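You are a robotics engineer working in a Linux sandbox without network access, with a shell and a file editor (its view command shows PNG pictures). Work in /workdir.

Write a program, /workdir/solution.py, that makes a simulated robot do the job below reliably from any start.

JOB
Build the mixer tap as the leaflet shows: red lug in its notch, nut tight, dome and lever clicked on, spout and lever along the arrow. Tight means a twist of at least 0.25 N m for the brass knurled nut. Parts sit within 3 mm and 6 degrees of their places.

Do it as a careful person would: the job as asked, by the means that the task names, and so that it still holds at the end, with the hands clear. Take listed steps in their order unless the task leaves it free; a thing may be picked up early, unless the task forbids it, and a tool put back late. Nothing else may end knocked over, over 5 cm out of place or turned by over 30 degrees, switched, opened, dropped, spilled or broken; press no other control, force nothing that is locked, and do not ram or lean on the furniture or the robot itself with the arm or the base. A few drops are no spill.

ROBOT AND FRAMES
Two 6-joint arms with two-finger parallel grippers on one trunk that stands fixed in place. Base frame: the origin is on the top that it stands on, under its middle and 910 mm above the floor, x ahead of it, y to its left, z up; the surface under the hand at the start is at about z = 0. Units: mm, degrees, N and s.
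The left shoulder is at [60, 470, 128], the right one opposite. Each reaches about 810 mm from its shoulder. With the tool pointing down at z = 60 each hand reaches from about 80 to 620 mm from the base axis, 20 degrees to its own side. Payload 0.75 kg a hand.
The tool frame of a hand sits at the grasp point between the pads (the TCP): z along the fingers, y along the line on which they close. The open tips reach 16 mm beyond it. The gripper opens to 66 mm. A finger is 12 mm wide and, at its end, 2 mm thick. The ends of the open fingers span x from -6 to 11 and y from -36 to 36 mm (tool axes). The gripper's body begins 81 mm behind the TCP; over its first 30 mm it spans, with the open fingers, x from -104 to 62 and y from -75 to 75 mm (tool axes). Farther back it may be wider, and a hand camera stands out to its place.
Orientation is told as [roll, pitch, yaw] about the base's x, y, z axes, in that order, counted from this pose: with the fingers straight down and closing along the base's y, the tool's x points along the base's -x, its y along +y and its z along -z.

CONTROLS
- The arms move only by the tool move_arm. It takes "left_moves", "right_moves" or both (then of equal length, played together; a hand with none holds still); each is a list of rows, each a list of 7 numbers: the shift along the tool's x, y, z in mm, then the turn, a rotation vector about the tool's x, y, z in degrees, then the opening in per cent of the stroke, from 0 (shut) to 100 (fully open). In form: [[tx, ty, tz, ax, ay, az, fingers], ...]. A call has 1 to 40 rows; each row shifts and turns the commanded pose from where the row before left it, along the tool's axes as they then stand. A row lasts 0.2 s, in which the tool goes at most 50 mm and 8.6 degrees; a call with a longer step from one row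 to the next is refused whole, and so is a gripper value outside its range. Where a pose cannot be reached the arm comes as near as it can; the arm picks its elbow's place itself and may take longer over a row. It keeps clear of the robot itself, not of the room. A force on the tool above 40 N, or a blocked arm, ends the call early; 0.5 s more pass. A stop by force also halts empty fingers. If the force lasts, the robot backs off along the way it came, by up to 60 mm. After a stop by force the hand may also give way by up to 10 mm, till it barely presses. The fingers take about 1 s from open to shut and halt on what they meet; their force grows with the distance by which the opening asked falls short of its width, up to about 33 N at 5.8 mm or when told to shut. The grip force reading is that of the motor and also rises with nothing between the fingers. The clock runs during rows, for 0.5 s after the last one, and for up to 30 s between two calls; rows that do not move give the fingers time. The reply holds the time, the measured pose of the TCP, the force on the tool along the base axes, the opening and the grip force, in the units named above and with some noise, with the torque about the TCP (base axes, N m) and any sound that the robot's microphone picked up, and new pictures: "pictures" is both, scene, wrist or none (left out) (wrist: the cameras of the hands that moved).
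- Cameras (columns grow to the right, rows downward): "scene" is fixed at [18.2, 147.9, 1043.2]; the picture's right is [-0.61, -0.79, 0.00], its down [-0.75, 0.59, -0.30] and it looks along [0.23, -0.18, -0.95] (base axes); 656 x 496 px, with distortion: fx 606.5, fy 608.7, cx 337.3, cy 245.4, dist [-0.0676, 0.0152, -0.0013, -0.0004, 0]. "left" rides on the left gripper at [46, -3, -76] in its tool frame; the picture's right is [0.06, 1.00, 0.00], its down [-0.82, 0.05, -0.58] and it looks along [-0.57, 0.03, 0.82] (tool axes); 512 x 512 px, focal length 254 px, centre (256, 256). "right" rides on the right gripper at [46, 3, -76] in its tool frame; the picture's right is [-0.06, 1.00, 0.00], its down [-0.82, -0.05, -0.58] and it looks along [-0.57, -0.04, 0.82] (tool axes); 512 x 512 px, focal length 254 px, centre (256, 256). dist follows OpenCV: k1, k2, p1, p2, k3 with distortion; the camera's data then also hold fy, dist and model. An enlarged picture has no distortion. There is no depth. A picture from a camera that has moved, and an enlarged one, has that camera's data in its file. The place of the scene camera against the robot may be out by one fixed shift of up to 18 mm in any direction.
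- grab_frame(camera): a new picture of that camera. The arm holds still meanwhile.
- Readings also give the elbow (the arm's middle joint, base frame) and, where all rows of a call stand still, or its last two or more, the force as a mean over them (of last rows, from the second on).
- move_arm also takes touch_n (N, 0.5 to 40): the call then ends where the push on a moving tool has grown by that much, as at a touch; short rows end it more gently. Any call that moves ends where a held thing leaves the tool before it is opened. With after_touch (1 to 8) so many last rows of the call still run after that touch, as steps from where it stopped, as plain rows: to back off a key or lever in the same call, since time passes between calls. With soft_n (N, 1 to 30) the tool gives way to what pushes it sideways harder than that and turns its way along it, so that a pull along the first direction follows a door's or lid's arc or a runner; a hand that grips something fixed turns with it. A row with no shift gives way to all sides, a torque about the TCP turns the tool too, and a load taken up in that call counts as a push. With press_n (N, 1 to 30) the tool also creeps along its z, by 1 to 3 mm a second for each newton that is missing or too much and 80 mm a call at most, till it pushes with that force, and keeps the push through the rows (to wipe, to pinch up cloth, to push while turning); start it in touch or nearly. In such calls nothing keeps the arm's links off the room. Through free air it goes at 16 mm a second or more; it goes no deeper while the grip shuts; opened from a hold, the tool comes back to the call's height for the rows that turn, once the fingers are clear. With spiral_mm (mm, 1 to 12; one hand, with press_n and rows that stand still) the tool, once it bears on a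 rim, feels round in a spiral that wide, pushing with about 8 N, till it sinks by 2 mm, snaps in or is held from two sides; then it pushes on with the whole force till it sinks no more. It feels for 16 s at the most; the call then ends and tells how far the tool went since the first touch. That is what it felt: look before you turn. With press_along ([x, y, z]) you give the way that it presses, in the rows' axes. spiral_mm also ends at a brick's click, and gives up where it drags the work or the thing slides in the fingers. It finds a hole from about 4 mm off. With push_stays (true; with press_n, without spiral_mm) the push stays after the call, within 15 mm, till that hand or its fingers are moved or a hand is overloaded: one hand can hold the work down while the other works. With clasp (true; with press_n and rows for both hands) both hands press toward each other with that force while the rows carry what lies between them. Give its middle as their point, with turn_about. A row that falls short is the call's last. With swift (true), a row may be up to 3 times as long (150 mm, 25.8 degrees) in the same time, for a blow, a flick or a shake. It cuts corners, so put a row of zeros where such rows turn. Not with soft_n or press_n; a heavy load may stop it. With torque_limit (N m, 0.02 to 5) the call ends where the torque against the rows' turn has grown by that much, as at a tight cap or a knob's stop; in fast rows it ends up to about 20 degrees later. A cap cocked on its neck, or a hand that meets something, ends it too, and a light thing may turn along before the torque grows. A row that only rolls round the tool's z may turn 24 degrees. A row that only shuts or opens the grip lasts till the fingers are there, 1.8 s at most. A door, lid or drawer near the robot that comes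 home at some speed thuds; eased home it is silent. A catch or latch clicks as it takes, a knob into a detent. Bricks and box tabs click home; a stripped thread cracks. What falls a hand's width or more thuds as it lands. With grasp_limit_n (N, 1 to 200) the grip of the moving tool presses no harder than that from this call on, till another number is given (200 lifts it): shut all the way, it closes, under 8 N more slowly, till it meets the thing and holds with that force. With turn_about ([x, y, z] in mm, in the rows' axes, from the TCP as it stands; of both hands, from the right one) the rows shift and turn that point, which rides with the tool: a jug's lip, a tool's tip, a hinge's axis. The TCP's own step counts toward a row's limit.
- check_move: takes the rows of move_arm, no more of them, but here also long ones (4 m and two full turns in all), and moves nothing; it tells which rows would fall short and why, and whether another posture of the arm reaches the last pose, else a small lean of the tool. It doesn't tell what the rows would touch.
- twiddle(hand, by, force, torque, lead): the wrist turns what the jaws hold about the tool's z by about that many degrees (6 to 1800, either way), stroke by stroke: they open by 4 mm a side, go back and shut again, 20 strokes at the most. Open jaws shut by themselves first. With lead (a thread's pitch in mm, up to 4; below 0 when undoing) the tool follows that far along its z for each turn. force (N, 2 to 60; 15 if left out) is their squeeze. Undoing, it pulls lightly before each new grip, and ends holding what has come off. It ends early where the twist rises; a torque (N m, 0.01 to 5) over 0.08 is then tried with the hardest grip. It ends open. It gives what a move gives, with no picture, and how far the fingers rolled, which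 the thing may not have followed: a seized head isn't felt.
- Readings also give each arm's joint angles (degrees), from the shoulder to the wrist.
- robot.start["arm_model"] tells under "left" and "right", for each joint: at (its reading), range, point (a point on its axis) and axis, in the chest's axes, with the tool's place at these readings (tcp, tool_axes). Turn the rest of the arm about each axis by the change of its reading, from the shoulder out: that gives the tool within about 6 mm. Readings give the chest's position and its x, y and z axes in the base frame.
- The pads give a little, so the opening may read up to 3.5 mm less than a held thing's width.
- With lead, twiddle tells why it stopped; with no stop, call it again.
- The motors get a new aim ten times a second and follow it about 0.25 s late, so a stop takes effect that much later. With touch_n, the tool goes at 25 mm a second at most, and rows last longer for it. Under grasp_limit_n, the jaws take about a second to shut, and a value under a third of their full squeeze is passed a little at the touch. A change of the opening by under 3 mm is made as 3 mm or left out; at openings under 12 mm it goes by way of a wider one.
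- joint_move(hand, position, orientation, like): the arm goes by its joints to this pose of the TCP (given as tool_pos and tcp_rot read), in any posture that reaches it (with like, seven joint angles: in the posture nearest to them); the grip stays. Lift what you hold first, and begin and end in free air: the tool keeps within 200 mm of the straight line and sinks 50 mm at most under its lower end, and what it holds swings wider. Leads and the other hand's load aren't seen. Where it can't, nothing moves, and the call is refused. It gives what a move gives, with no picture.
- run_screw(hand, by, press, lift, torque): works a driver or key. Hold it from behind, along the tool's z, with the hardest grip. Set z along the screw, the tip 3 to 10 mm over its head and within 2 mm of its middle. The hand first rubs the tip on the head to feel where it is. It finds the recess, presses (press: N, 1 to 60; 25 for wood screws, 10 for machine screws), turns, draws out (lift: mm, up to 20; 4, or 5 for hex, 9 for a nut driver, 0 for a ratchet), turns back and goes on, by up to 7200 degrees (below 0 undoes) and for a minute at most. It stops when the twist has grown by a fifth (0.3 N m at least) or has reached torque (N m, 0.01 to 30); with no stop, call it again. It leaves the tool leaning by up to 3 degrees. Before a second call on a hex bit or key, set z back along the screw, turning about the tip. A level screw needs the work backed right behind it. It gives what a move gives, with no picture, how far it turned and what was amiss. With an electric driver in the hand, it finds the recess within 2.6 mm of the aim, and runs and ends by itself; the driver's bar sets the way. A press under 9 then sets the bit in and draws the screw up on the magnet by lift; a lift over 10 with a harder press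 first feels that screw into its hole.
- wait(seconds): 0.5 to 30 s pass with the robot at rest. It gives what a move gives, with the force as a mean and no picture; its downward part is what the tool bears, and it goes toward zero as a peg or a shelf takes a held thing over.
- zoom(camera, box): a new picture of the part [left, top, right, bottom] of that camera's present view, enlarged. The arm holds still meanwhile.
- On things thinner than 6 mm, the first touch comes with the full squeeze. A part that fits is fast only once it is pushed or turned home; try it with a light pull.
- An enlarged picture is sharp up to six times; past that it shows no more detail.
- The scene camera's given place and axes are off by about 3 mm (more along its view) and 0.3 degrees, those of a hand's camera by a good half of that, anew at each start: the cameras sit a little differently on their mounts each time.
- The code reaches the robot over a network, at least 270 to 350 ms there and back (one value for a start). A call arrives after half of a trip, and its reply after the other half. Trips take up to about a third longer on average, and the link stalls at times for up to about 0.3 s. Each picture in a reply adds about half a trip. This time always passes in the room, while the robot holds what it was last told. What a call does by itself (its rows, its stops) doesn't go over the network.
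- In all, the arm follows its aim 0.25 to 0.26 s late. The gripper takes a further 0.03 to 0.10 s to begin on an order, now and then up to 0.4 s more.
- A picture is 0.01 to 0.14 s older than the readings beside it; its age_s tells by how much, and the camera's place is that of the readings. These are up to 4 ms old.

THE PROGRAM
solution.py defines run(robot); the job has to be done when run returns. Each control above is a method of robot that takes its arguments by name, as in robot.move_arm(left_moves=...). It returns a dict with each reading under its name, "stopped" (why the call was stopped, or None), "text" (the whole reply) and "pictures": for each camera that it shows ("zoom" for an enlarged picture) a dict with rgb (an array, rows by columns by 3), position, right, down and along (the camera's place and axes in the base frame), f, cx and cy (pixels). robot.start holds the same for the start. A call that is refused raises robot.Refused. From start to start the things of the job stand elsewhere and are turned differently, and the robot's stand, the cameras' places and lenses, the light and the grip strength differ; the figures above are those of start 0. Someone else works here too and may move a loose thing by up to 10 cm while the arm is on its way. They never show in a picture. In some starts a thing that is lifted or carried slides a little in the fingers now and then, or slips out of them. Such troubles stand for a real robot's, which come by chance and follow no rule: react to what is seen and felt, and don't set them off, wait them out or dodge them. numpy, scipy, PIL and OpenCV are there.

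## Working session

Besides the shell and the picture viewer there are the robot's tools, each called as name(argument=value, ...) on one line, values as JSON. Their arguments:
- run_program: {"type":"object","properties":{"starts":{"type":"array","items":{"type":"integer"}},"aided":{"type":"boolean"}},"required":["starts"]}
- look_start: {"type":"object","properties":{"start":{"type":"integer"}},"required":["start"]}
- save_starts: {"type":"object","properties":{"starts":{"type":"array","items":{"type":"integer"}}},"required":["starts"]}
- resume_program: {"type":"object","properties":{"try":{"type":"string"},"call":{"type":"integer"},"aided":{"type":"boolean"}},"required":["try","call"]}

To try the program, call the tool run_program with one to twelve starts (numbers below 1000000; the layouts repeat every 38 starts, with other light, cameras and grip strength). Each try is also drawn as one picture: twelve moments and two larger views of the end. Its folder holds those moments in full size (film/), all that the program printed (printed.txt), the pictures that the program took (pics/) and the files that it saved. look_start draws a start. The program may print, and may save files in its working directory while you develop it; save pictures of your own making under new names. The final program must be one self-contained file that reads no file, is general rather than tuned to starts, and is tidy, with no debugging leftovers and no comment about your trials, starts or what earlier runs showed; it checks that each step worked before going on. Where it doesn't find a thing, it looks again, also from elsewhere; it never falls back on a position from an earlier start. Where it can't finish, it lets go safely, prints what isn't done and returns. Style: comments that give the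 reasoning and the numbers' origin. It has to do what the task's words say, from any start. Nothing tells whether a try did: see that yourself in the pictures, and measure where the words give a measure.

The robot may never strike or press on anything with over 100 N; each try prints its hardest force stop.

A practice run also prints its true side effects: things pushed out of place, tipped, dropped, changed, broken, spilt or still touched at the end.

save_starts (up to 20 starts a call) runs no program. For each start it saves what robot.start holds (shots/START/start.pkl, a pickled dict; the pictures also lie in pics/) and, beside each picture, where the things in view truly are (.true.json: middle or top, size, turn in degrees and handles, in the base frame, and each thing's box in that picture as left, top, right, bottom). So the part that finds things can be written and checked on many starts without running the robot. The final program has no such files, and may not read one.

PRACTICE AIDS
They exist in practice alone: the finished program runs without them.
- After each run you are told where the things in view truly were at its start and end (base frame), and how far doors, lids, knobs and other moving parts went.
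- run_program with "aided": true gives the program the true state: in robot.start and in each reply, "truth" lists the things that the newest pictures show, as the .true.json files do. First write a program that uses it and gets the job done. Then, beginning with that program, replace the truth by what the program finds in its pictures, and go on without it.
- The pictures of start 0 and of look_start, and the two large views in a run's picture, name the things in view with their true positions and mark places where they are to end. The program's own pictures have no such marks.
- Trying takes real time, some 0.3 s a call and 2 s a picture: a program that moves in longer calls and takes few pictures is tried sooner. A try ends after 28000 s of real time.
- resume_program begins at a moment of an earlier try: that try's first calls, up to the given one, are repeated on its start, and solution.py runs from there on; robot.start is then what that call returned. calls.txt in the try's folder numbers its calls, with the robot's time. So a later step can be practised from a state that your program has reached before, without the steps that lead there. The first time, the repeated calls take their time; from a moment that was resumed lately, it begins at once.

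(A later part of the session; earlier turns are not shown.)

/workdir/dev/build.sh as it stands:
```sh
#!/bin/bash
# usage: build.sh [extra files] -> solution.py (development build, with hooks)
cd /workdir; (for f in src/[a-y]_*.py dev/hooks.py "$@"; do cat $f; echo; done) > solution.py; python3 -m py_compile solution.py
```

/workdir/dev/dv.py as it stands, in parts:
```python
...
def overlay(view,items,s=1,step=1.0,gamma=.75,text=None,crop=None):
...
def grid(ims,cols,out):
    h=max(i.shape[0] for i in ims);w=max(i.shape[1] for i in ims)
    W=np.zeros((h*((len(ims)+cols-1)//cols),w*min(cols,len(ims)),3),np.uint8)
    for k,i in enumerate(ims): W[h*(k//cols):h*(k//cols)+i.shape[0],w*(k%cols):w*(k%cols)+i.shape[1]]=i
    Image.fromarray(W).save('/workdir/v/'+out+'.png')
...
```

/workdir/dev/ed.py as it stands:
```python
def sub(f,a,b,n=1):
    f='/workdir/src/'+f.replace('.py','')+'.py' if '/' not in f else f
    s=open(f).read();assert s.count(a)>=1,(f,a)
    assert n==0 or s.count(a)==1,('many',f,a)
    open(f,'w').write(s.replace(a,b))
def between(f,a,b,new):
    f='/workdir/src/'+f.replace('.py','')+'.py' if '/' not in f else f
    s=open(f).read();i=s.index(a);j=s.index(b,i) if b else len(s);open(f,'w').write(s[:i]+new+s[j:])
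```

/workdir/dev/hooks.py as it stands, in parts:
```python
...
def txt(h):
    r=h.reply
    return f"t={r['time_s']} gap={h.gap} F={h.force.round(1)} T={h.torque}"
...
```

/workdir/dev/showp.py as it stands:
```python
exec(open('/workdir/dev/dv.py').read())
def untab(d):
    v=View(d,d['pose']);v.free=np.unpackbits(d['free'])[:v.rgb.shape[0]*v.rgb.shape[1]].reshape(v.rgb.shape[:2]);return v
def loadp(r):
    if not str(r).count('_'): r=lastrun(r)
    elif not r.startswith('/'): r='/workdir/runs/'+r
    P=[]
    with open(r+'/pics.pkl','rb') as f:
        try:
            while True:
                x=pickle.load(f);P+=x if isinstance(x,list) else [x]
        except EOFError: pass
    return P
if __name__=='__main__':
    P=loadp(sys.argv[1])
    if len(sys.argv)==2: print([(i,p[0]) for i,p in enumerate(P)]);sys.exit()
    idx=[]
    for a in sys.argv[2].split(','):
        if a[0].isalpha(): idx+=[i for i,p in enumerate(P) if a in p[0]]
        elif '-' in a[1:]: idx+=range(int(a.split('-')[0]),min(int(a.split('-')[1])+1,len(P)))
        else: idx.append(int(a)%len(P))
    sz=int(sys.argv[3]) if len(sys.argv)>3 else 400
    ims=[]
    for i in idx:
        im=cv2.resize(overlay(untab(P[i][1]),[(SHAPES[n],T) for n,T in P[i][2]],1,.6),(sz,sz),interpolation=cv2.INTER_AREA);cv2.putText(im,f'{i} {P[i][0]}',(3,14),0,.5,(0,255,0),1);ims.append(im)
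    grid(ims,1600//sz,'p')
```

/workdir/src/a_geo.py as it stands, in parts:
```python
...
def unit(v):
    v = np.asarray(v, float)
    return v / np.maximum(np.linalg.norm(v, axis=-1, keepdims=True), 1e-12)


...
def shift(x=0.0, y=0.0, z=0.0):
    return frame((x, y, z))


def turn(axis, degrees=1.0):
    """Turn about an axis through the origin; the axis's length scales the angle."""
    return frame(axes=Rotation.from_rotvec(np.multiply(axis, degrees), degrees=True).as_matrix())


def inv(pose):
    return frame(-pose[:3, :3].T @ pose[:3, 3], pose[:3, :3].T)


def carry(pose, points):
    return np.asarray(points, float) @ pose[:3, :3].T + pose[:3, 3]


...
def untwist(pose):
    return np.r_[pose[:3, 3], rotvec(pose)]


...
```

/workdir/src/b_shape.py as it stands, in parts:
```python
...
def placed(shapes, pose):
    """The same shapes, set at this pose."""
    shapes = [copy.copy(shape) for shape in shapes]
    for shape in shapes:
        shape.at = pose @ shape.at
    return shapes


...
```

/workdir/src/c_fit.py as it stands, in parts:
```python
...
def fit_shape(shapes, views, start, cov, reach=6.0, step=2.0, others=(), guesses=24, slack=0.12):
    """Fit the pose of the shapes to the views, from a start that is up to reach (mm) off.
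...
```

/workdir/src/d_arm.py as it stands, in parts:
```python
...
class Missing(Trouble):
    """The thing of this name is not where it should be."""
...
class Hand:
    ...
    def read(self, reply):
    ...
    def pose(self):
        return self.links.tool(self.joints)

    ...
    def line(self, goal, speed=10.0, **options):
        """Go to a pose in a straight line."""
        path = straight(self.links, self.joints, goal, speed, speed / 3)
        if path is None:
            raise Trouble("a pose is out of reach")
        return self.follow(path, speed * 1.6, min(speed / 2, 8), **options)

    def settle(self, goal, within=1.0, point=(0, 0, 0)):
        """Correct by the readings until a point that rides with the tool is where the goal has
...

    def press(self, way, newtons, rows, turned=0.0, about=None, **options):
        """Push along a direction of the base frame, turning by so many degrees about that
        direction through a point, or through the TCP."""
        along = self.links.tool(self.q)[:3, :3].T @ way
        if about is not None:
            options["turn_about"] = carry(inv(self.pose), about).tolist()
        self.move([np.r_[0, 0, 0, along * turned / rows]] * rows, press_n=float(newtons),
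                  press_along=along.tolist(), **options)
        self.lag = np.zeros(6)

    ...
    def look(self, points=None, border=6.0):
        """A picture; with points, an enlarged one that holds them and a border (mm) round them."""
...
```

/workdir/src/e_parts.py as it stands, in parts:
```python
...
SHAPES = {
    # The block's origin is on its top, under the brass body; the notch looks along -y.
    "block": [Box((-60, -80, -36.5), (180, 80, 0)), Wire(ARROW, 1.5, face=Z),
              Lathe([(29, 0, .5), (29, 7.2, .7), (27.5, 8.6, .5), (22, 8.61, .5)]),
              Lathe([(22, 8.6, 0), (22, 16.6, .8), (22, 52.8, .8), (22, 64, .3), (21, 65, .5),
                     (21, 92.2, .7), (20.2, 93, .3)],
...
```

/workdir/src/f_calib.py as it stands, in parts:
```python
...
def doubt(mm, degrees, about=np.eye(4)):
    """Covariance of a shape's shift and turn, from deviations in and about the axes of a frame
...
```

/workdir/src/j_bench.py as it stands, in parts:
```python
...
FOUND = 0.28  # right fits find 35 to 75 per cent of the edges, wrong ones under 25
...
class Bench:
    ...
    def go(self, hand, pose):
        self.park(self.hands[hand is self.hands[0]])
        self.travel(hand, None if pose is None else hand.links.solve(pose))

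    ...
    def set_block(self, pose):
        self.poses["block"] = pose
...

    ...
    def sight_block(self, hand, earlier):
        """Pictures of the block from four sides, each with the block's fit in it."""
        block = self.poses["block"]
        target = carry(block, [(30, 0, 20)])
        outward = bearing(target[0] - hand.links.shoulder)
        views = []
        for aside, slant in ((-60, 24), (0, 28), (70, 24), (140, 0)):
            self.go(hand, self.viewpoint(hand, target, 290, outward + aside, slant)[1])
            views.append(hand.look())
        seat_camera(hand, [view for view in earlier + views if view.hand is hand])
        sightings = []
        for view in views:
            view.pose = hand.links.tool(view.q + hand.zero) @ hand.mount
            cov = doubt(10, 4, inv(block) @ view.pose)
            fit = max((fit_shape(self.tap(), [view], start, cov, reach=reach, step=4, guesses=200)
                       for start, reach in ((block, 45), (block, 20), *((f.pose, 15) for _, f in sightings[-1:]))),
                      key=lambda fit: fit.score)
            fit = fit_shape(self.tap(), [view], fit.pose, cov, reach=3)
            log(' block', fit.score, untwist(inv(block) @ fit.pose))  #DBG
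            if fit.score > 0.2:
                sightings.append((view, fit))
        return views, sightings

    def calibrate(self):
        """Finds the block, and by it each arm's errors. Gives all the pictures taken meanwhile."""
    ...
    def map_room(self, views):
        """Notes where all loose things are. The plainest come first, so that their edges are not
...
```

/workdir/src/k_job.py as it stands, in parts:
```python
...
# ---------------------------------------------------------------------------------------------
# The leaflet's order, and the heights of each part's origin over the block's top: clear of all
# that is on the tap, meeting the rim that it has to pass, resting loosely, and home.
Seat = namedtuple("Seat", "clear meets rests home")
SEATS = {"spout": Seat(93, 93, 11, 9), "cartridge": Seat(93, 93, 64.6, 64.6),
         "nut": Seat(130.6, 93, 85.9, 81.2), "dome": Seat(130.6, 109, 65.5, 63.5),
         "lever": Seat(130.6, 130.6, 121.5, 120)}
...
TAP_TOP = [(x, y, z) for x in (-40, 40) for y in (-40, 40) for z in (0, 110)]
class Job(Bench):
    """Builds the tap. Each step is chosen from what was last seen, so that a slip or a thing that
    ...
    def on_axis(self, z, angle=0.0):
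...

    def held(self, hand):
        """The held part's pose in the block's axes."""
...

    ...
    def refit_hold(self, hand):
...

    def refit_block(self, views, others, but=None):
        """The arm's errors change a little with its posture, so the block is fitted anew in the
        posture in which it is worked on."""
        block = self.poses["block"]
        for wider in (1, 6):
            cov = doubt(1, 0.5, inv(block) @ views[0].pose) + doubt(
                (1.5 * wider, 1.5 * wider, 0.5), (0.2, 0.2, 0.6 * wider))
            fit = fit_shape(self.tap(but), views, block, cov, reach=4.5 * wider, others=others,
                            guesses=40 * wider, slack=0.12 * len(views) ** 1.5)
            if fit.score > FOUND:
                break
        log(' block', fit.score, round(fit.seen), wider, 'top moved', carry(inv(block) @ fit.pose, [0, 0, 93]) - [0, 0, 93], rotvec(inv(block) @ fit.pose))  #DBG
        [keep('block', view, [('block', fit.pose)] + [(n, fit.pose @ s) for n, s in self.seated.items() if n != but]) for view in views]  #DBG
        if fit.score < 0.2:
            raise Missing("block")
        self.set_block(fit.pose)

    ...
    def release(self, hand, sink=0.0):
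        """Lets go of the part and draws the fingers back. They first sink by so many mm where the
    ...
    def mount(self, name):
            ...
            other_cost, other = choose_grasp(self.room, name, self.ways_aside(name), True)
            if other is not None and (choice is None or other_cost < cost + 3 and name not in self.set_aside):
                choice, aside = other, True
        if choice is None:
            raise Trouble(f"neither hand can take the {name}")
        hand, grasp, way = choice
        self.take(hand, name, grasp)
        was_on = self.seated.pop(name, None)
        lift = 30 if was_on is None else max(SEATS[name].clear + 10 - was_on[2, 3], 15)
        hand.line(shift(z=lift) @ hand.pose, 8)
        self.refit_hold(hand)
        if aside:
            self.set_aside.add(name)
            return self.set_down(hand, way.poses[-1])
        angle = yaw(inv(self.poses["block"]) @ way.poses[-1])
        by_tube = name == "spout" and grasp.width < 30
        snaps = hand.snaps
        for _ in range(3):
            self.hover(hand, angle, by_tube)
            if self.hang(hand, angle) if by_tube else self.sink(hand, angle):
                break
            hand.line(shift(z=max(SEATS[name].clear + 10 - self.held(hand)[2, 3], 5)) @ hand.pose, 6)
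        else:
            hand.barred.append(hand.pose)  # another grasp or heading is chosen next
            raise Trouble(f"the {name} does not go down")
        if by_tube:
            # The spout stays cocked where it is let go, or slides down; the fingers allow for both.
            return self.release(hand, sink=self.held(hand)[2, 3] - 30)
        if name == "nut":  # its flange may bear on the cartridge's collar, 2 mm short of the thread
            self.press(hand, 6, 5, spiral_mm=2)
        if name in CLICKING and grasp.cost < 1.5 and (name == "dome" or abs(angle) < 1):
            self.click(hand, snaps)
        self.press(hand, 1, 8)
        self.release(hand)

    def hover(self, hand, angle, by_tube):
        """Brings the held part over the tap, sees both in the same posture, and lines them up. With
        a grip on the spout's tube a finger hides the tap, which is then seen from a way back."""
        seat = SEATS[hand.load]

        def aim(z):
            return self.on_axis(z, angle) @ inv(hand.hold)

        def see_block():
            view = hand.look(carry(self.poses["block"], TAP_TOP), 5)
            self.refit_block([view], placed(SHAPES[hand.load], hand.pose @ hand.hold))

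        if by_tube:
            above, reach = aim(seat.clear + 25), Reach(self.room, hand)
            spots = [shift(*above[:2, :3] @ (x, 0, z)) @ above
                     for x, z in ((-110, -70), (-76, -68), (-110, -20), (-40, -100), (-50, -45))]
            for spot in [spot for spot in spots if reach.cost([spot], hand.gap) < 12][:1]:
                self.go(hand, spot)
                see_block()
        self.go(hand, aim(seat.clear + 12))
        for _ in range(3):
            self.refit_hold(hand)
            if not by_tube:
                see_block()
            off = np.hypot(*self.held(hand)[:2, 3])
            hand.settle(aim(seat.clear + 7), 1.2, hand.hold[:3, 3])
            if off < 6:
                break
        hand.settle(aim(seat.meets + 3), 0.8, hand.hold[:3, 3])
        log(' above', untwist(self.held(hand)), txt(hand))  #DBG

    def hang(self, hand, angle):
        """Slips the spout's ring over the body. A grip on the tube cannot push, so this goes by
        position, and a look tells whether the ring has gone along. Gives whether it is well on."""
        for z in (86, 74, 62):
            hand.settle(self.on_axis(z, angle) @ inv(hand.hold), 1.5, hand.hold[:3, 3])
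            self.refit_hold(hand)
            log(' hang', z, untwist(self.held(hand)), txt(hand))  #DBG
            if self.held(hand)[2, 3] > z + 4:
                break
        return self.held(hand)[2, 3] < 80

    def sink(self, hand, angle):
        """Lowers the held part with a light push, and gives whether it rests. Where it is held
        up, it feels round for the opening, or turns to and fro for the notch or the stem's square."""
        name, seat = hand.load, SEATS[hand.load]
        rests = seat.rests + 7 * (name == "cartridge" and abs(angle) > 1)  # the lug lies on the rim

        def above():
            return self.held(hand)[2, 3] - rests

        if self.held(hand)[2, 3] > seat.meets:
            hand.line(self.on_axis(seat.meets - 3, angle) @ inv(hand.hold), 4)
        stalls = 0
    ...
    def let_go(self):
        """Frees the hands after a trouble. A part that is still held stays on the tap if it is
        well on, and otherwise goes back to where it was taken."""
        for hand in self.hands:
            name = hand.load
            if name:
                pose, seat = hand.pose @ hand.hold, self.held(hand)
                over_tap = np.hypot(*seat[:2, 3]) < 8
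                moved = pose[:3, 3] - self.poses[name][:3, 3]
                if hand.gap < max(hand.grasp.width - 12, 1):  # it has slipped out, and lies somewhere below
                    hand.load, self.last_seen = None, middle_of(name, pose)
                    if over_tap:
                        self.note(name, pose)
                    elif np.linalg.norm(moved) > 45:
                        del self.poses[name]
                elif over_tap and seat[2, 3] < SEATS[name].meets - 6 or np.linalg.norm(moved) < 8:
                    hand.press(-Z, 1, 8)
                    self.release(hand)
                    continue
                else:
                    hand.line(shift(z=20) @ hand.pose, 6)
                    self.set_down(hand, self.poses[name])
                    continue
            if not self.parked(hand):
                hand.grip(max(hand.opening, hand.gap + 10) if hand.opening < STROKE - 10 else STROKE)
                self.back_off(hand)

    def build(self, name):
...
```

View /workdir/v/p.png

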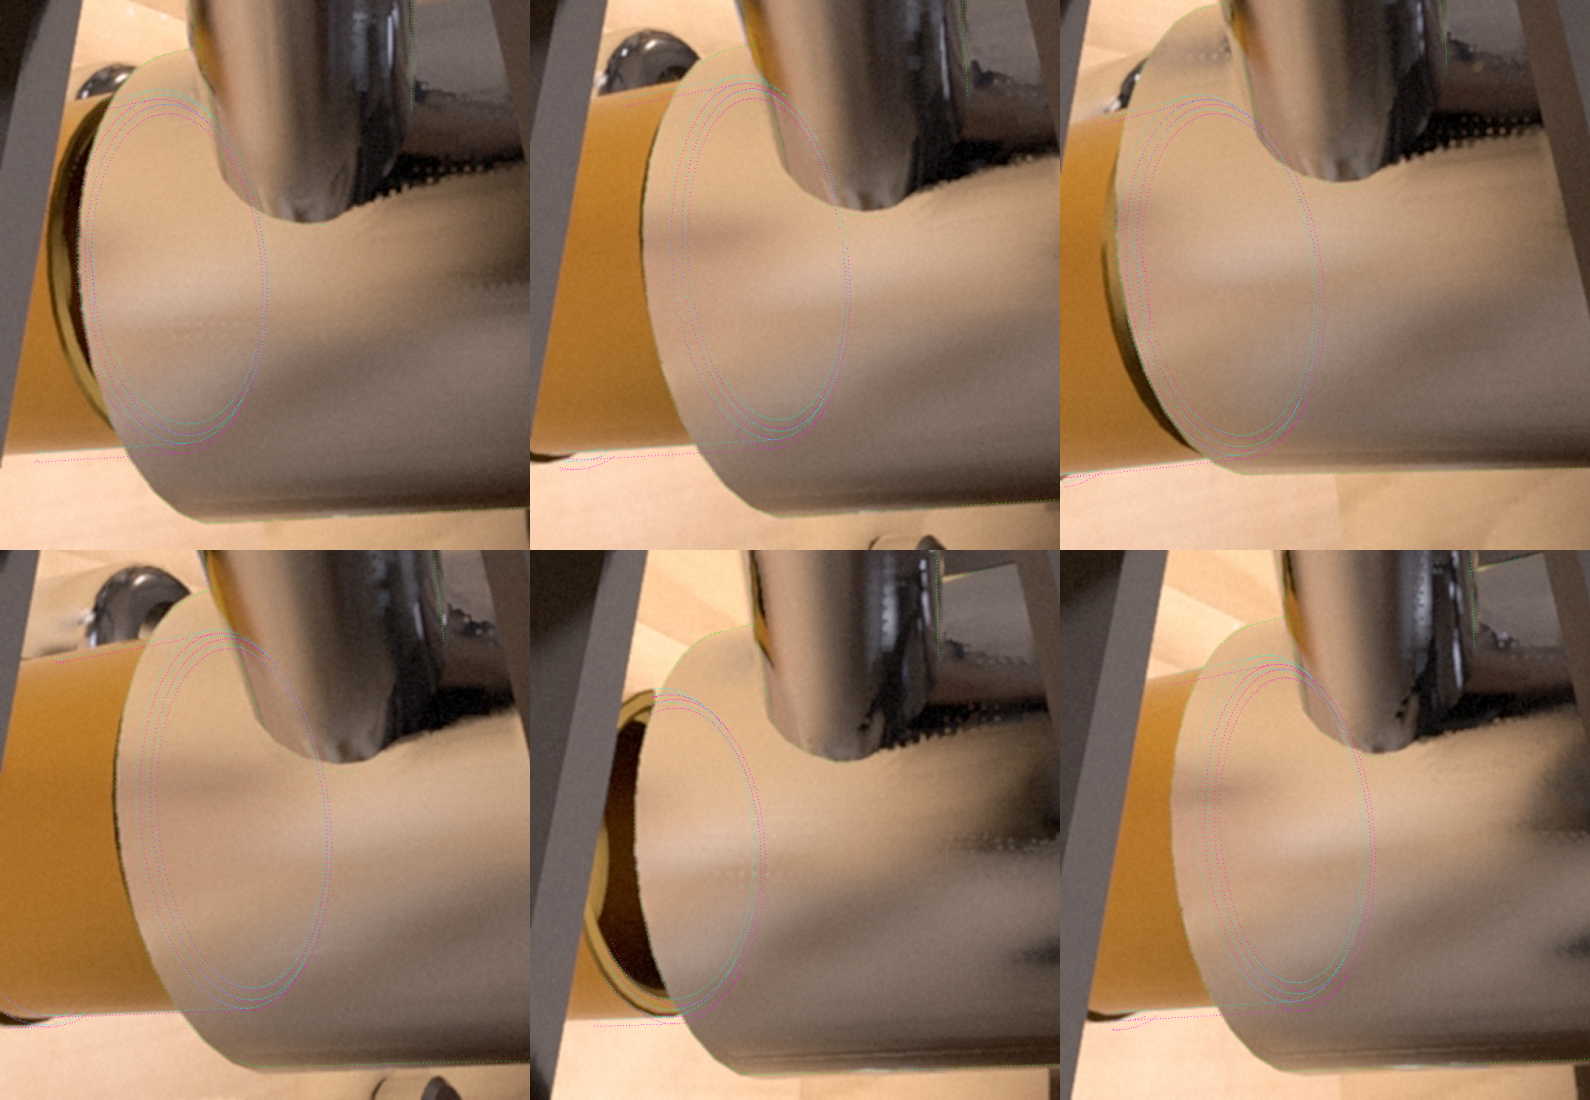

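```bash
cd /workdir; cat > dev/rim.py <<'E'
exec(open('/workdir/dev/showp.py').read().split("if __name__")[0])
def log(*a): pass
P=loadp(sys.argv[1]);ims=[];B=None;want=[int(a) for a in sys.argv[2].split(',')]
for i,(tag,d,items) in enumerate(P):
    if tag=='block': B=items[0][1]
    if i in want:
        v=untab(d);S=items[0][1]
        f=max((fit_shape(SHAPES['block'][2:],[v],B@shift(z=dz),doubt((4,4,3),.3,shift(z=85)),reach=4,others=placed(SHAPES['spout'],S),guesses=60,step=1) for dz in(0,-3,-6,3)),key=lambda f:f.score*f.seen)
        ray=unit(carry(inv(S),v.pose[:3,3]));out=[]
        for k in (-6,-3,0,3,6):
            g=fit_shape(SHAPES['spout'],[v],S@shift(*ray*-k),doubt(3,3),reach=2,step=1,guesses=30);out.append((round(float(-untwist(inv(S)@g.pose)[:3]@ray),1),round(float(g.score),2)))
        print(i,'believed',untwist(inv(B)@S),'body top moved',carry(inv(B)@f.pose,[0,0,93])-[0,0,93],round(f.score,2),round(f.seen),'sd',np.sqrt(np.diag(g.cov))[:3],out)
        ims.append(cv2.resize(overlay(v,[(SHAPES['spout'],S),(SHAPES['block'][2:],f.pose)],2,.3,gamma=1),(800,800),interpolation=cv2.INTER_AREA)[150:])
grid(ims,2,'p')
E
python3 dev/rim.py 62 13,16,25,26
```

```text
13 believed [  0.53   1.09  97.27   0.83  -0.87 -27.74] body top moved [ 0.42 -1.16 -2.67] 0.56 54 sd [0.65 0.34 0.62] [(-1.3, 0.66), (-0.6, 0.67), (-0.2, 0.67), (0.3, 0.63), (2.2, 0.58)]
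16 believed [  0.95  -4.66  96.86  -3.48  -1.12 -28.36] body top moved [ 1.71 -0.81 -2.04] 0.59 82 sd [0.66 0.35 0.65] [(-0.9, 0.63), (-0.3, 0.66), (0.1, 0.66), (0.5, 0.65), (3.3, 0.55)]
25 believed [  0.66  -0.63 106.05   1.32  -0.54 -27.23] body top moved [-1.01 -0.75 -2.37] 0.73 36 sd [0.58 0.36 0.59] [(-1.2, 0.57), (-0.6, 0.59), (-0.0, 0.6), (0.6, 0.6), (1.1, 0.6)]
26 believed [ -1.08   0.18  91.71   0.19   1.74 -29.37] body top moved [ 1.24 -1.14 -4.27] 0.67 36 sd [0.61 0.37 0.64] [(-1.9, 0.58), (-0.8, 0.59), (-0.2, 0.59), (0.2, 0.59), (1.0, 0.57)]
```

View /workdir/v/p.png

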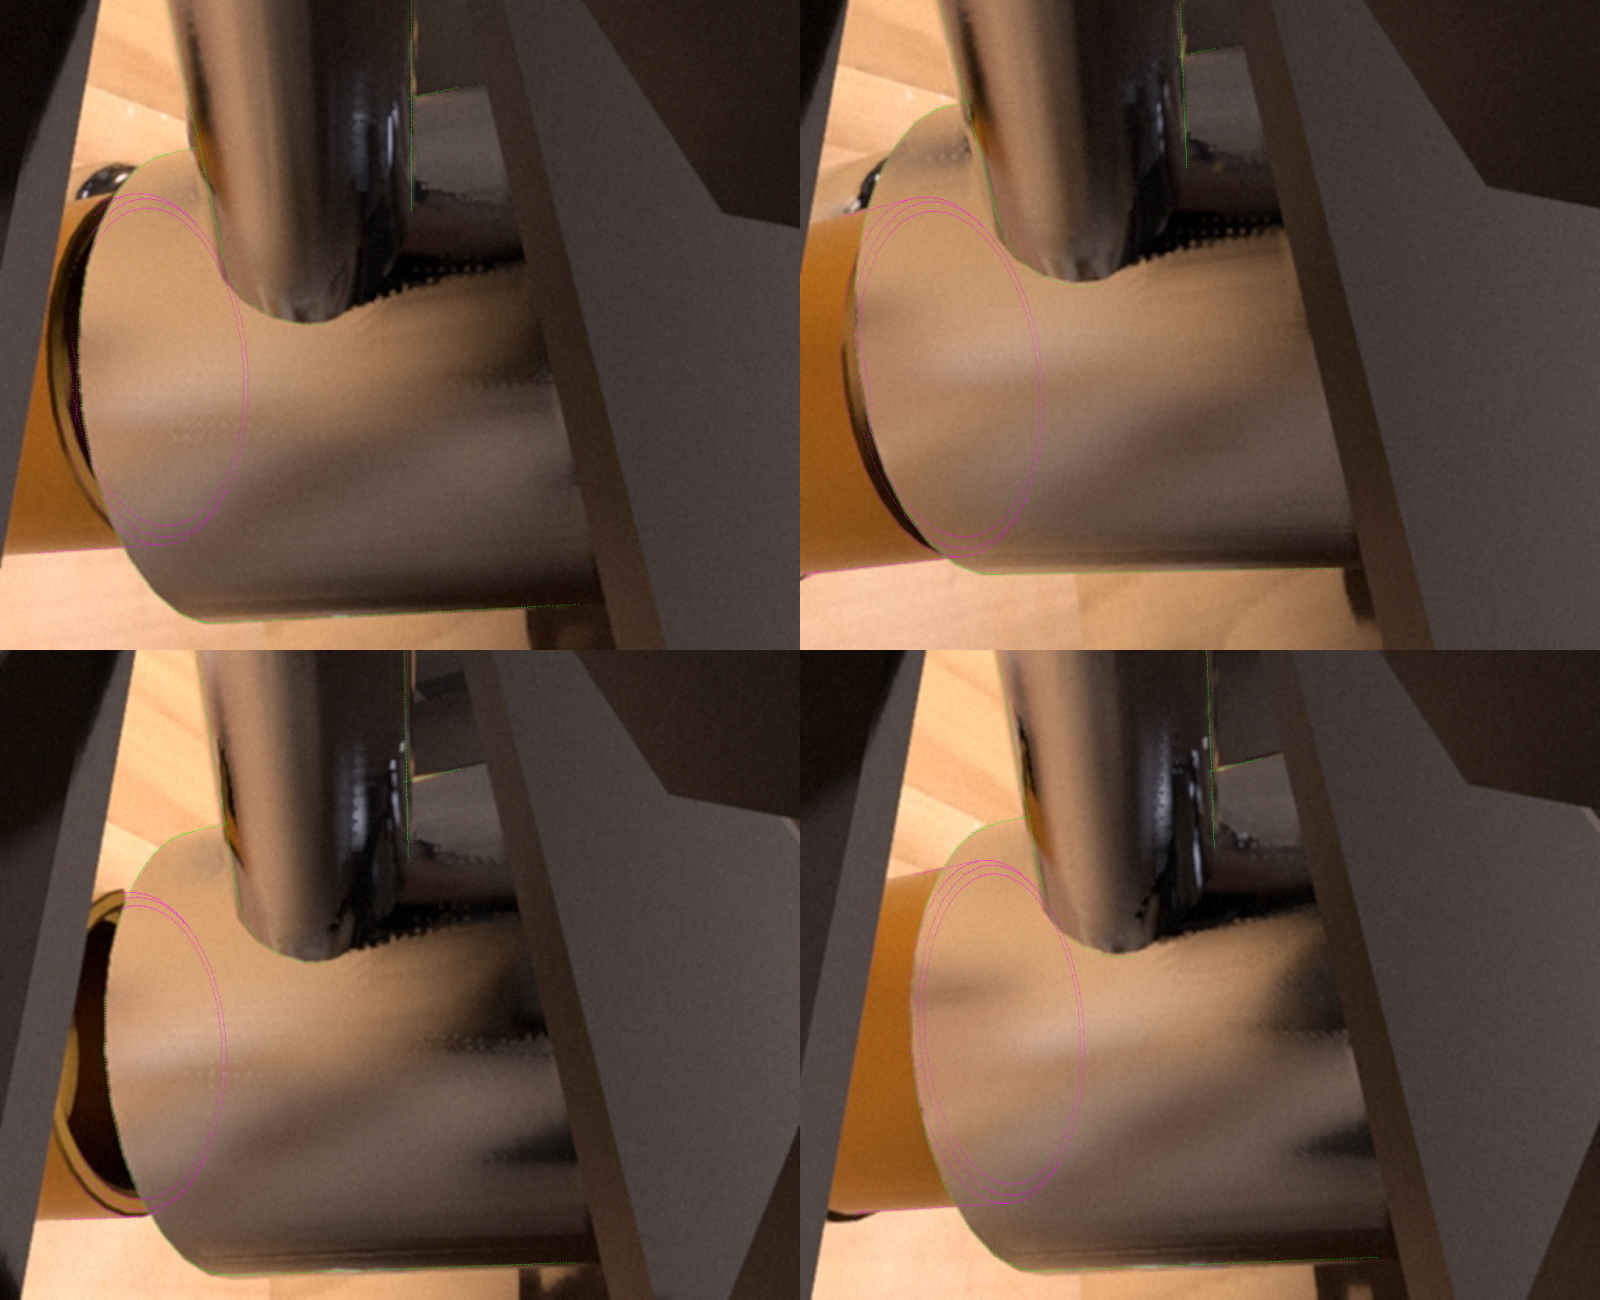

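```bash
cd /workdir; cat > dev/rim2.py <<'E'
exec(open('/workdir/dev/showp.py').read().split("if __name__")[0])
def log(*a): pass
for r in sorted(glob.glob('/workdir/runs/02[34678]_*')):
  P=loadp(r);B=None;out=[]
  for i,(tag,d,items) in enumerate(P):
    if tag=='block': B=items[0][1]
    if tag=='check spout': break
    if tag=='refit spout' and B is not None:
        v=untab(d);S=items[0][1];rel=inv(B)@S
        if np.hypot(*rel[:2,3])>8 or not 55<rel[2,3]<112: continue
        f=max((fit_shape(SHAPES['block'][2:],[v],B@shift(z=dz),doubt((4,4,3),.3,shift(z=rel[2,3])),reach=4,others=placed(SHAPES['spout'],S),guesses=60,step=1) for dz in(0,-3,3)),key=lambda f:f.score*f.seen)
        a=untwist(inv(f.pose)@S);R=turn(Z,-a[5]);e=carry(inv(S),v.pose[:3,3])
        b=carry(R,rel[:3,3]);a=carry(R,a[:3])
        out.append(f"[{b[0]:.1f} {b[1]:.1f} {b[2]:.0f} > {a[0]:.1f} {a[1]:.1f} {a[2]-b[2]:+.1f} ({f.seen:.0f})]")
  if out and abs(e[0])>60: print(r[-11:],e.round(),*out[:5],flush=True)
E
python3 dev/rim2.py
```

```text
Traceback (most recent call last):
  File "/workdir/dev/rim2.py", line 4, in <module>
    P=loadp(r);B=None;out=[]
  File "<string>", line 8, in loadp
FileNotFoundError: [Errno 2] No such file or directory: '/workdir/runs/023_start10/pics.pkl'
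```

```bash
cd /workdir; sed -i "s#glob.glob('/workdir/runs/02\[34678\]_\*')#(f[:-9] for f in glob.glob('/workdir/runs/02[34678]_*/pics.pkl'))#" dev/rim2.py; python3 dev/rim2.py; df -h /workdir | tail -1
```

```text
/024_start4 [115.  64.  98.] [0.2 0.5 84 > 0.2 0.7 -0.1 (20)] [0.3 -0.2 71 > -0.4 -0.1 -0.1 (30)] [-0.9 0.7 63 > -1.1 0.8 -2.0 (27)]
/024_start6 [140.  57.  98.] [1.1 -1.4 85 > -0.1 1.4 +0.3 (8)] [-0.3 -1.6 74 > -1.7 1.1 +0.5 (11)] [-0.2 -1.9 63 > -0.3 1.3 -0.2 (12)]
026_start47 [116.  75.  87.] [0.4 1.0 87 > 0.3 1.2 +0.1 (25)] [0.1 0.1 74 > 0.0 -0.0 +0.3 (42)] [1.2 1.2 61 > 0.4 1.1 -2.5 (46)]
026_start52 [137.  71.  83.] [0.1 1.1 99 > 1.2 -2.3 -2.9 (13)] [-2.1 -0.6 89 > -1.6 -2.2 -0.0 (10)] [3.6 -4.1 80 > 3.0 -4.6 +0.7 (55)]
026_start53 [151.  58.  90.] [-0.5 -0.3 98 > -0.2 -0.4 -0.2 (49)] [0.0 0.7 83 > -2.0 0.2 -1.3 (22)] [-0.0 0.3 76 > -2.0 -0.3 -1.2 (30)] [0.7 -0.2 61 > 2.6 0.5 +1.3 (31)]
027_start52 [130.  71.  94.] [-1.3 -2.8 91 > -1.3 -2.8 -0.0 (13)] [-1.0 -0.9 89 > -1.1 -0.5 -3.0 (10)] [-0.4 -5.3 92 > -1.2 -4.2 +3.1 (33)] [-0.6 -3.4 91 > -0.5 -4.0 +3.0 (13)] [-0.6 -4.5 91 > -0.6 -4.7 +3.0 (26)]
027_start53 [148.  58.  88.] [-1.2 0.6 87 > -1.5 0.6 +0.3 (17)] [1.2 -0.9 74 > 2.9 -0.5 +1.5 (32)] [-0.1 -0.4 61 > 1.9 0.2 +1.2 (30)]
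027_start55 [142.  58.  86.] [0.1 -0.5 90 > 0.0 -0.8 +0.1 (18)] [-0.8 1.2 74 > 0.9 1.4 +1.4 (31)] [1.5 -0.1 61 > 1.0 -0.4 -2.4 (34)]
028_start52 [134.  70.  98.] [-1.2 -1.9 104 > -0.5 -0.9 -0.8 (28)] [0.0 -0.2 85 > 0.6 1.2 -0.7 (15)] [0.4 -0.0 74 > 1.0 1.4 -0.7 (21)] [1.3 -0.3 61 > 1.9 1.3 -0.7 (17)]
028_start58 [142.  55.  95.] [-2.7 -0.2 100 > -2.3 -0.2 -0.2 (18)] [-1.8 -4.7 99 > -3.4 -6.0 +4.3 (83)] [-2.2 1.1 101 > -1.8 0.9 -0.2 (16)] [0.1 1.1 84 > 0.3 1.1 -0.1 (10)] [-0.1 0.3 75 > 0.3 0.6 -0.4 (13)]
028_start59 [121.  90.  93.] [-1.4 -2.2 100 > -3.7 -2.6 +2.7 (71)] [1.1 0.5 87 > -1.0 0.3 +3.0 (26)] [1.5 0.2 74 > -1.2 -0.1 +2.4 (41)] [0.5 0.2 62 > -0.6 0.1 +0.8 (37)]
028_start60 [132.  67.  82.] [-2.1 0.7 98 > -0.8 1.5 +0.1 (55)] [-4.3 -3.5 94 > -3.2 -1.6 +3.2 (86)] [4.5 -2.9 97 > 5.1 -0.1 +1.9 (42)] [-4.0 -1.0 98 > -5.3 0.1 +0.6 (53)] [-1.0 0.0 91 > -1.9 1.1 +0.7 (29)]
028_start62 [133.  61.  87.] [-0.0 1.2 97 > -1.0 2.0 +2.7 (54)] [-3.2 -0.1 92 > -6.6 -0.3 +2.0 (47)] [3.0 -3.7 97 > 1.2 -3.8 +2.0 (82)] [-4.2 -1.8 92 > -6.8 -2.4 +1.6 (63)] [3.7 -1.4 93 > 1.6 -1.9 +2.2 (22)]
/dev/vda        252G  5.6G   76G   7% /
```

```bash
cd /workdir; python3 - <<'E'
exec(open('/workdir/dev/ed.py').read())
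sub('k_job','"spout": Seat(93, 93, 11, 9)','"spout": Seat(100, 93, 11, 9)')
sub('k_job','''clear of all
# that is on the tap, meeting''','''clear of all
# that is on the tap (the arm sags by 7 mm under the spout), meeting''')
sub('d_arm','''    def press(self, way, newtons''','''    def rise(self, mm):
        """Straight up. A hand that has been pressing starts late, so the readings are checked."""
        goal = shift(z=mm) @ self.pose
        self.line(goal, 8)
        self.settle(goal, 2.5)

    def press(self, way, newtons''')
sub('k_job','''        lift = 30 if was_on is None else max(SEATS[name].clear + 10 - was_on[2, 3], 15)
        hand.line(shift(z=lift) @ hand.pose, 8)
''','''        hand.rise(30 if was_on is None else max(SEATS[name].clear + 10 - was_on[2, 3], 15))
''')
sub('k_job','''            hand.line(shift(z=max(SEATS[name].clear + 10 - self.held(hand)[2, 3], 5)) @ hand.pose, 6)
''','''            hand.rise(max(SEATS[name].clear + 12 - self.held(hand)[2, 3], 10))
''')
sub('k_job','''                    hand.line(shift(z=20) @ hand.pose, 6)
''','''                    hand.rise(20)
''')
sub('k_job','return self.release(hand, sink=self.held(hand)[2, 3] - 30)','return self.release(hand, sink=max(self.held(hand)[2, 3] - 30, 0.5))')
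sub('k_job','''        def see_block():
            view = hand.look(carry(self.poses["block"], TAP_TOP), 5)
            self.refit_block([view], placed(SHAPES[hand.load], hand.pose @ hand.hold))
''','''        def see_block(glimpse):
            view = hand.look(carry(self.poses["block"], TAP_TOP), 5)
            self.refit_block([view], placed(SHAPES[hand.load], hand.pose @ hand.hold), glimpse=glimpse)
''')
sub('k_job','''a finger hides the tap, which is then seen from a way back."""''','''a finger hides most of the tap, which is then first seen from a
        way back."""''')
sub('k_job','aim(seat.clear + 25), Reach','aim(seat.clear + 20), Reach')
sub('k_job','''                see_block()
        self.go(''','''                see_block(False)
        self.go(''')
sub('k_job','''            if not by_tube:
                see_block()
''','''            see_block(by_tube)
''')
sub('k_job','''    def refit_block(self, views, others, but=None):
        """The arm's errors change a little with its posture, so the block is fitted anew in the
        posture in which it is worked on."""''','''    def refit_block(self, views, others, but=None, glimpse=False):
        """The arm's errors change a little with its posture, so the block is fitted anew in the
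        posture in which it is worked on. A mere glimpse of it cannot tell that it is gone."""''')
sub('k_job','''            if fit.score > FOUND:
                break
        log(' block\'''','''            if fit.score > FOUND or glimpse:
                break
        log(' block\'''')
sub('k_job','''        if fit.score < 0.2:
            raise Missing("block")
        self.set_block(fit.pose)''','''        if fit.score > 0.2:
            self.set_block(fit.pose)
        elif not glimpse:
            raise Missing("block")''')
between('k_job','    def hang(','    def sink(','''    def hang(self, hand, angle):
        """Slips the spout's ring over the body, and gives whether it is well on. A grip on the tube
        bears little, so it pushes only to feel for the opening; looks tell if the ring goes along."""
        def height():
            self.refit_hold(hand)
            log(' hang', untwist(self.held(hand)), txt(hand))  #DBG
            return self.held(hand)[2, 3]

        hand.line(self.on_axis(90, angle) @ inv(hand.hold), 4)
        self.press(hand, 3, 5)
        if height() > 85:
            self.press(hand, 3, 5, spiral_mm=6)
            if height() > 85:
                return False
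        for z in (74, 62):
            if self.held(hand)[2, 3] > z + 4:
                hand.line(self.on_axis(z, angle) @ inv(hand.hold), 5)
                if height() > z + 8:
                    break
        return self.held(hand)[2, 3] < 80

''')
E
cat > dev/spoutonly.py <<'E'
# development only: builds the spout alone, with a deliberate error of aim at the first try
ERR=[(4.5,0),(-4.5,0),(0,4.5),(0,-4.5),(3.5,3.5),(-3.5,-3.5)]
_hang=Job.hang
def hang(self,hand,angle):
    if not getattr(self,'erred',0):
        self.erred=1
        e=ERR[int(self.robot.start['left_tool_pos'][0]*10)%6];log('HOOK aim error',e)
        B=self.poses['block'];self.set_block(B@shift(*carry(turn(Z,angle),(*e,0))))
        hand.settle(self.on_axis(96,angle)@inv(hand.hold),.8,hand.hold[:3,3])
    return _hang(self,hand,angle)
Job.hang=hang
def _run(self):
    self.map_room(self.calibrate());log('===== spout');self.build('spout')
Job.run=_run
E
dev/build.sh dev/spoutonly.py
```

```text
(no output)
```

run_program(starts=[62,60,58,53,55,47])

```text
start 62: the program ran to its end; ended at 450 s after 154 calls; force stops 0; side effects: none; picture: runs/029_start62/film.png
truly, at the start (base frame, mm): tap body block middle [284.0, -35.0, 84.0], turned -81.0 degrees; tap cartridge middle [136.0, 67.0, 33.0], turned -81.0 degrees; swivel spout middle [345.0, -298.0, 29.0], turned 100.0 degrees; brass knurled nut middle [209.0, 280.0, 23.0], turned -94.0 degrees; chrome dome cover middle [230.0, 160.0, 36.0], turned -97.0 degrees; tap lever middle [393.0, 352.0, 19.0], turned -43.0 degrees; tap parts board middle [308.0, -41.0, 40.0], turned -89.0 degrees; tap leaflet middle [601.0, -69.0, 133.0], turned -97.0 degrees
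truly, at the end (base frame, mm): tap body block middle [286.0, -41.0, 84.0], turned -81.0 degrees; tap cartridge middle [136.0, 67.0, 33.0], turned -81.0 degrees; swivel spout middle [291.0, -66.0, 133.0], turned -80.0 degrees; brass knurled nut middle [209.0, 279.0, 23.0], turned -94.0 degrees; chrome dome cover middle [231.0, 159.0, 36.0], turned -97.0 degrees; tap lever middle [393.0, 352.0, 19.0], turned -43.0 degrees
The tap is built.

start 60: the program ran to its end; ended at 414 s after 149 calls; force stops 0; side effects: none; picture: runs/029_start60/film.png
truly, at the start (base frame, mm): tap body block middle [190.0, 35.0, 84.0], turned 8.0 degrees; tap cartridge middle [84.0, 210.0, 18.0], turned 84.0 degrees; swivel spout middle [209.0, -270.0, 25.0], turned 101.0 degrees; brass knurled nut middle [356.0, 352.0, 19.0], turned 0.0 degrees; chrome dome cover middle [289.0, 195.0, 36.0], turned -98.0 degrees; tap lever middle [228.0, 328.0, 28.0], turned 48.0 degrees; tap parts board middle [256.0, 3.0, 40.0], turned -98.0 degrees; tap leaflet middle [609.0, 24.0, 133.0], turned -102.0 degrees
truly, at the end (base frame, mm): tap body block middle [190.0, 36.0, 84.0], turned 8.0 degrees; tap cartridge middle [84.0, 210.0, 18.0], turned 84.0 degrees; swivel spout middle [215.0, 41.0, 133.0], turned 9.0 degrees; brass knurled nut middle [356.0, 352.0, 19.0], turned 0.0 degrees; chrome dome cover middle [288.0, 196.0, 36.0], turned -98.0 degrees; tap lever middle [228.0, 328.0, 28.0], turned 48.0 degrees
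The tap is built.

start 58: the program ran to its end; ended at 402 s after 155 calls; force stops 0; side effects: none; picture: runs/029_start58/film.png
truly, at the start (base frame, mm): tap body block middle [244.0, -78.0, 84.0], turned -25.0 degrees; tap cartridge middle [142.0, 128.0, 42.0], turned 135.0 degrees; swivel spout middle [290.0, -338.0, 25.0], turned -50.0 degrees; brass knurled nut middle [274.0, 362.0, 14.0], turned 69.0 degrees; chrome dome cover middle [280.0, 152.0, 36.0], turned -92.0 degrees; tap lever middle [391.0, 364.0, 19.0], turned 173.0 degrees; tap leaflet middle [584.0, -124.0, 133.0], turned -84.0 degrees; tap parts board middle [268.0, -43.0, 40.0], turned -92.0 degrees
truly, at the end (base frame, mm): tap body block middle [244.0, -78.0, 84.0], turned -25.0 degrees; tap cartridge middle [143.0, 128.0, 42.0], turned 135.0 degrees; swivel spout middle [266.0, -91.0, 133.0], turned -27.0 degrees; brass knurled nut middle [274.0, 362.0, 14.0], turned 69.0 degrees; chrome dome cover middle [280.0, 152.0, 36.0], turned -92.0 degrees; tap lever middle [391.0, 364.0, 19.0], turned 173.0 degrees
The tap is built.

start 53: the program ran to its end; ended at 385 s after 140 calls; force stops 0; side effects: none; picture: runs/029_start53/film.png
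truly, at the start (base frame, mm): tap body block middle [248.0, -47.0, 84.0], turned -94.0 degrees; tap cartridge middle [163.0, 149.0, 42.0], turned -100.0 degrees; swivel spout middle [248.0, -325.0, 27.0], turned -103.0 degrees; brass knurled nut middle [288.0, 210.0, 23.0], turned 16.0 degrees; chrome dome cover middle [139.0, 230.0, 33.0], turned 15.0 degrees; tap lever middle [323.0, 306.0, 13.0], turned -11.0 degrees; tap parts board middle [288.0, -49.0, 40.0], turned -94.0 degrees; tap leaflet middle [606.0, 4.0, 133.0], turned -87.0 degrees
truly, at the end (base frame, mm): tap body block middle [248.0, -47.0, 84.0], turned -93.0 degrees; tap cartridge middle [163.0, 149.0, 42.0], turned -100.0 degrees; swivel spout middle [245.0, -72.0, 133.0], turned -94.0 degrees; brass knurled nut middle [288.0, 210.0, 23.0], turned 16.0 degrees; chrome dome cover middle [139.0, 230.0, 32.0], turned 15.0 degrees; tap lever middle [323.0, 306.0, 13.0], turned -11.0 degrees
The tap is built.

start 55: the program ran to its end; ended at 405 s after 150 calls; force stops 0; side effects: none; picture: runs/029_start55/film.png
truly, at the start (base frame, mm): tap body block middle [244.0, -17.0, 84.0], turned -90.0 degrees; tap cartridge middle [148.0, 270.0, 42.0], turned -156.0 degrees; swivel spout middle [177.0, -191.0, 29.0], turned 178.0 degrees; brass knurled nut middle [255.0, 282.0, 23.0], turned -89.0 degrees; chrome dome cover middle [315.0, 163.0, 36.0], turned -60.0 degrees; tap lever middle [376.0, 284.0, 28.0], turned 19.0 degrees; tap parts board middle [284.0, -17.0, 40.0], turned -90.0 degrees; tap leaflet middle [563.0, -12.0, 133.0], turned -90.0 degrees
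truly, at the end (base frame, mm): tap body block middle [245.0, -26.0, 84.0], turned -91.0 degrees; tap cartridge middle [148.0, 269.0, 42.0], turned -156.0 degrees; swivel spout middle [243.0, -52.0, 133.0], turned -92.0 degrees; brass knurled nut middle [255.0, 280.0, 23.0], turned -89.0 degrees; chrome dome cover middle [315.0, 162.0, 36.0], turned -60.0 degrees; tap lever middle [376.0, 282.0, 28.0], turned 19.0 degrees
The tap is built.

start 47: the program ran to its end; ended at 363 s after 133 calls; force stops 0; side effects: none; picture: runs/029_start47/film.png
truly, at the start (base frame, mm): tap body block middle [223.0, 34.0, 84.0], turned -173.0 degrees; tap cartridge middle [156.0, 369.0, 33.0], turned 48.0 degrees; swivel spout middle [302.0, -253.0, 30.0], turned 100.0 degrees; brass knurled nut middle [265.0, 341.0, 20.0], turned 81.0 degrees; chrome dome cover middle [161.0, 240.0, 36.0], turned -16.0 degrees; tap lever middle [433.0, 285.0, 28.0], turned 35.0 degrees; tap parts board middle [271.0, -12.0, 40.0], turned -94.0 degrees; tap leaflet middle [603.0, -72.0, 133.0], turned -95.0 degrees
truly, at the end (base frame, mm): tap body block middle [225.0, 32.0, 84.0], turned -174.0 degrees; tap cartridge middle [156.0, 369.0, 33.0], turned 48.0 degrees; swivel spout middle [199.0, 28.0, 133.0], turned -173.0 degrees; brass knurled nut middle [265.0, 341.0, 20.0], turned 81.0 degrees; chrome dome cover middle [161.0, 239.0, 36.0], turned -16.0 degrees; tap lever middle [433.0, 285.0, 28.0], turned 35.0 degrees
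The tap is built.
```

```bash
cd /workdir && ls && wc -l src/* && cat dev/build.sh && ls runs | tail -20
```

```text
__pycache__
dev
pics
runs
shots
solution.py
src
start0
v
    91 src/a_geo.py
   190 src/b_shape.py
   163 src/c_fit.py
   277 src/d_arm.py
    51 src/e_parts.py
    53 src/f_calib.py
   101 src/g_room.py
   178 src/h_grasp.py
   162 src/i_search.py
   243 src/j_bench.py
   645 src/k_job.py
  2154 total
#!/bin/bash
# usage: build.sh [extra files] -> solution.py (development build, with hooks)
cd /workdir; (for f in src/[a-y]_*.py dev/hooks.py "$@"; do cat $f; echo; done) > solution.py; python3 -m py_compile solution.py
026_start52
026_start53
027_start52
027_start53
027_start54
027_start55
027_start56
027_start57
028_start52
028_start58
028_start59
028_start60
028_start61
028_start62
029_start47
029_start53
029_start55
029_start58
029_start60
029_start62
```

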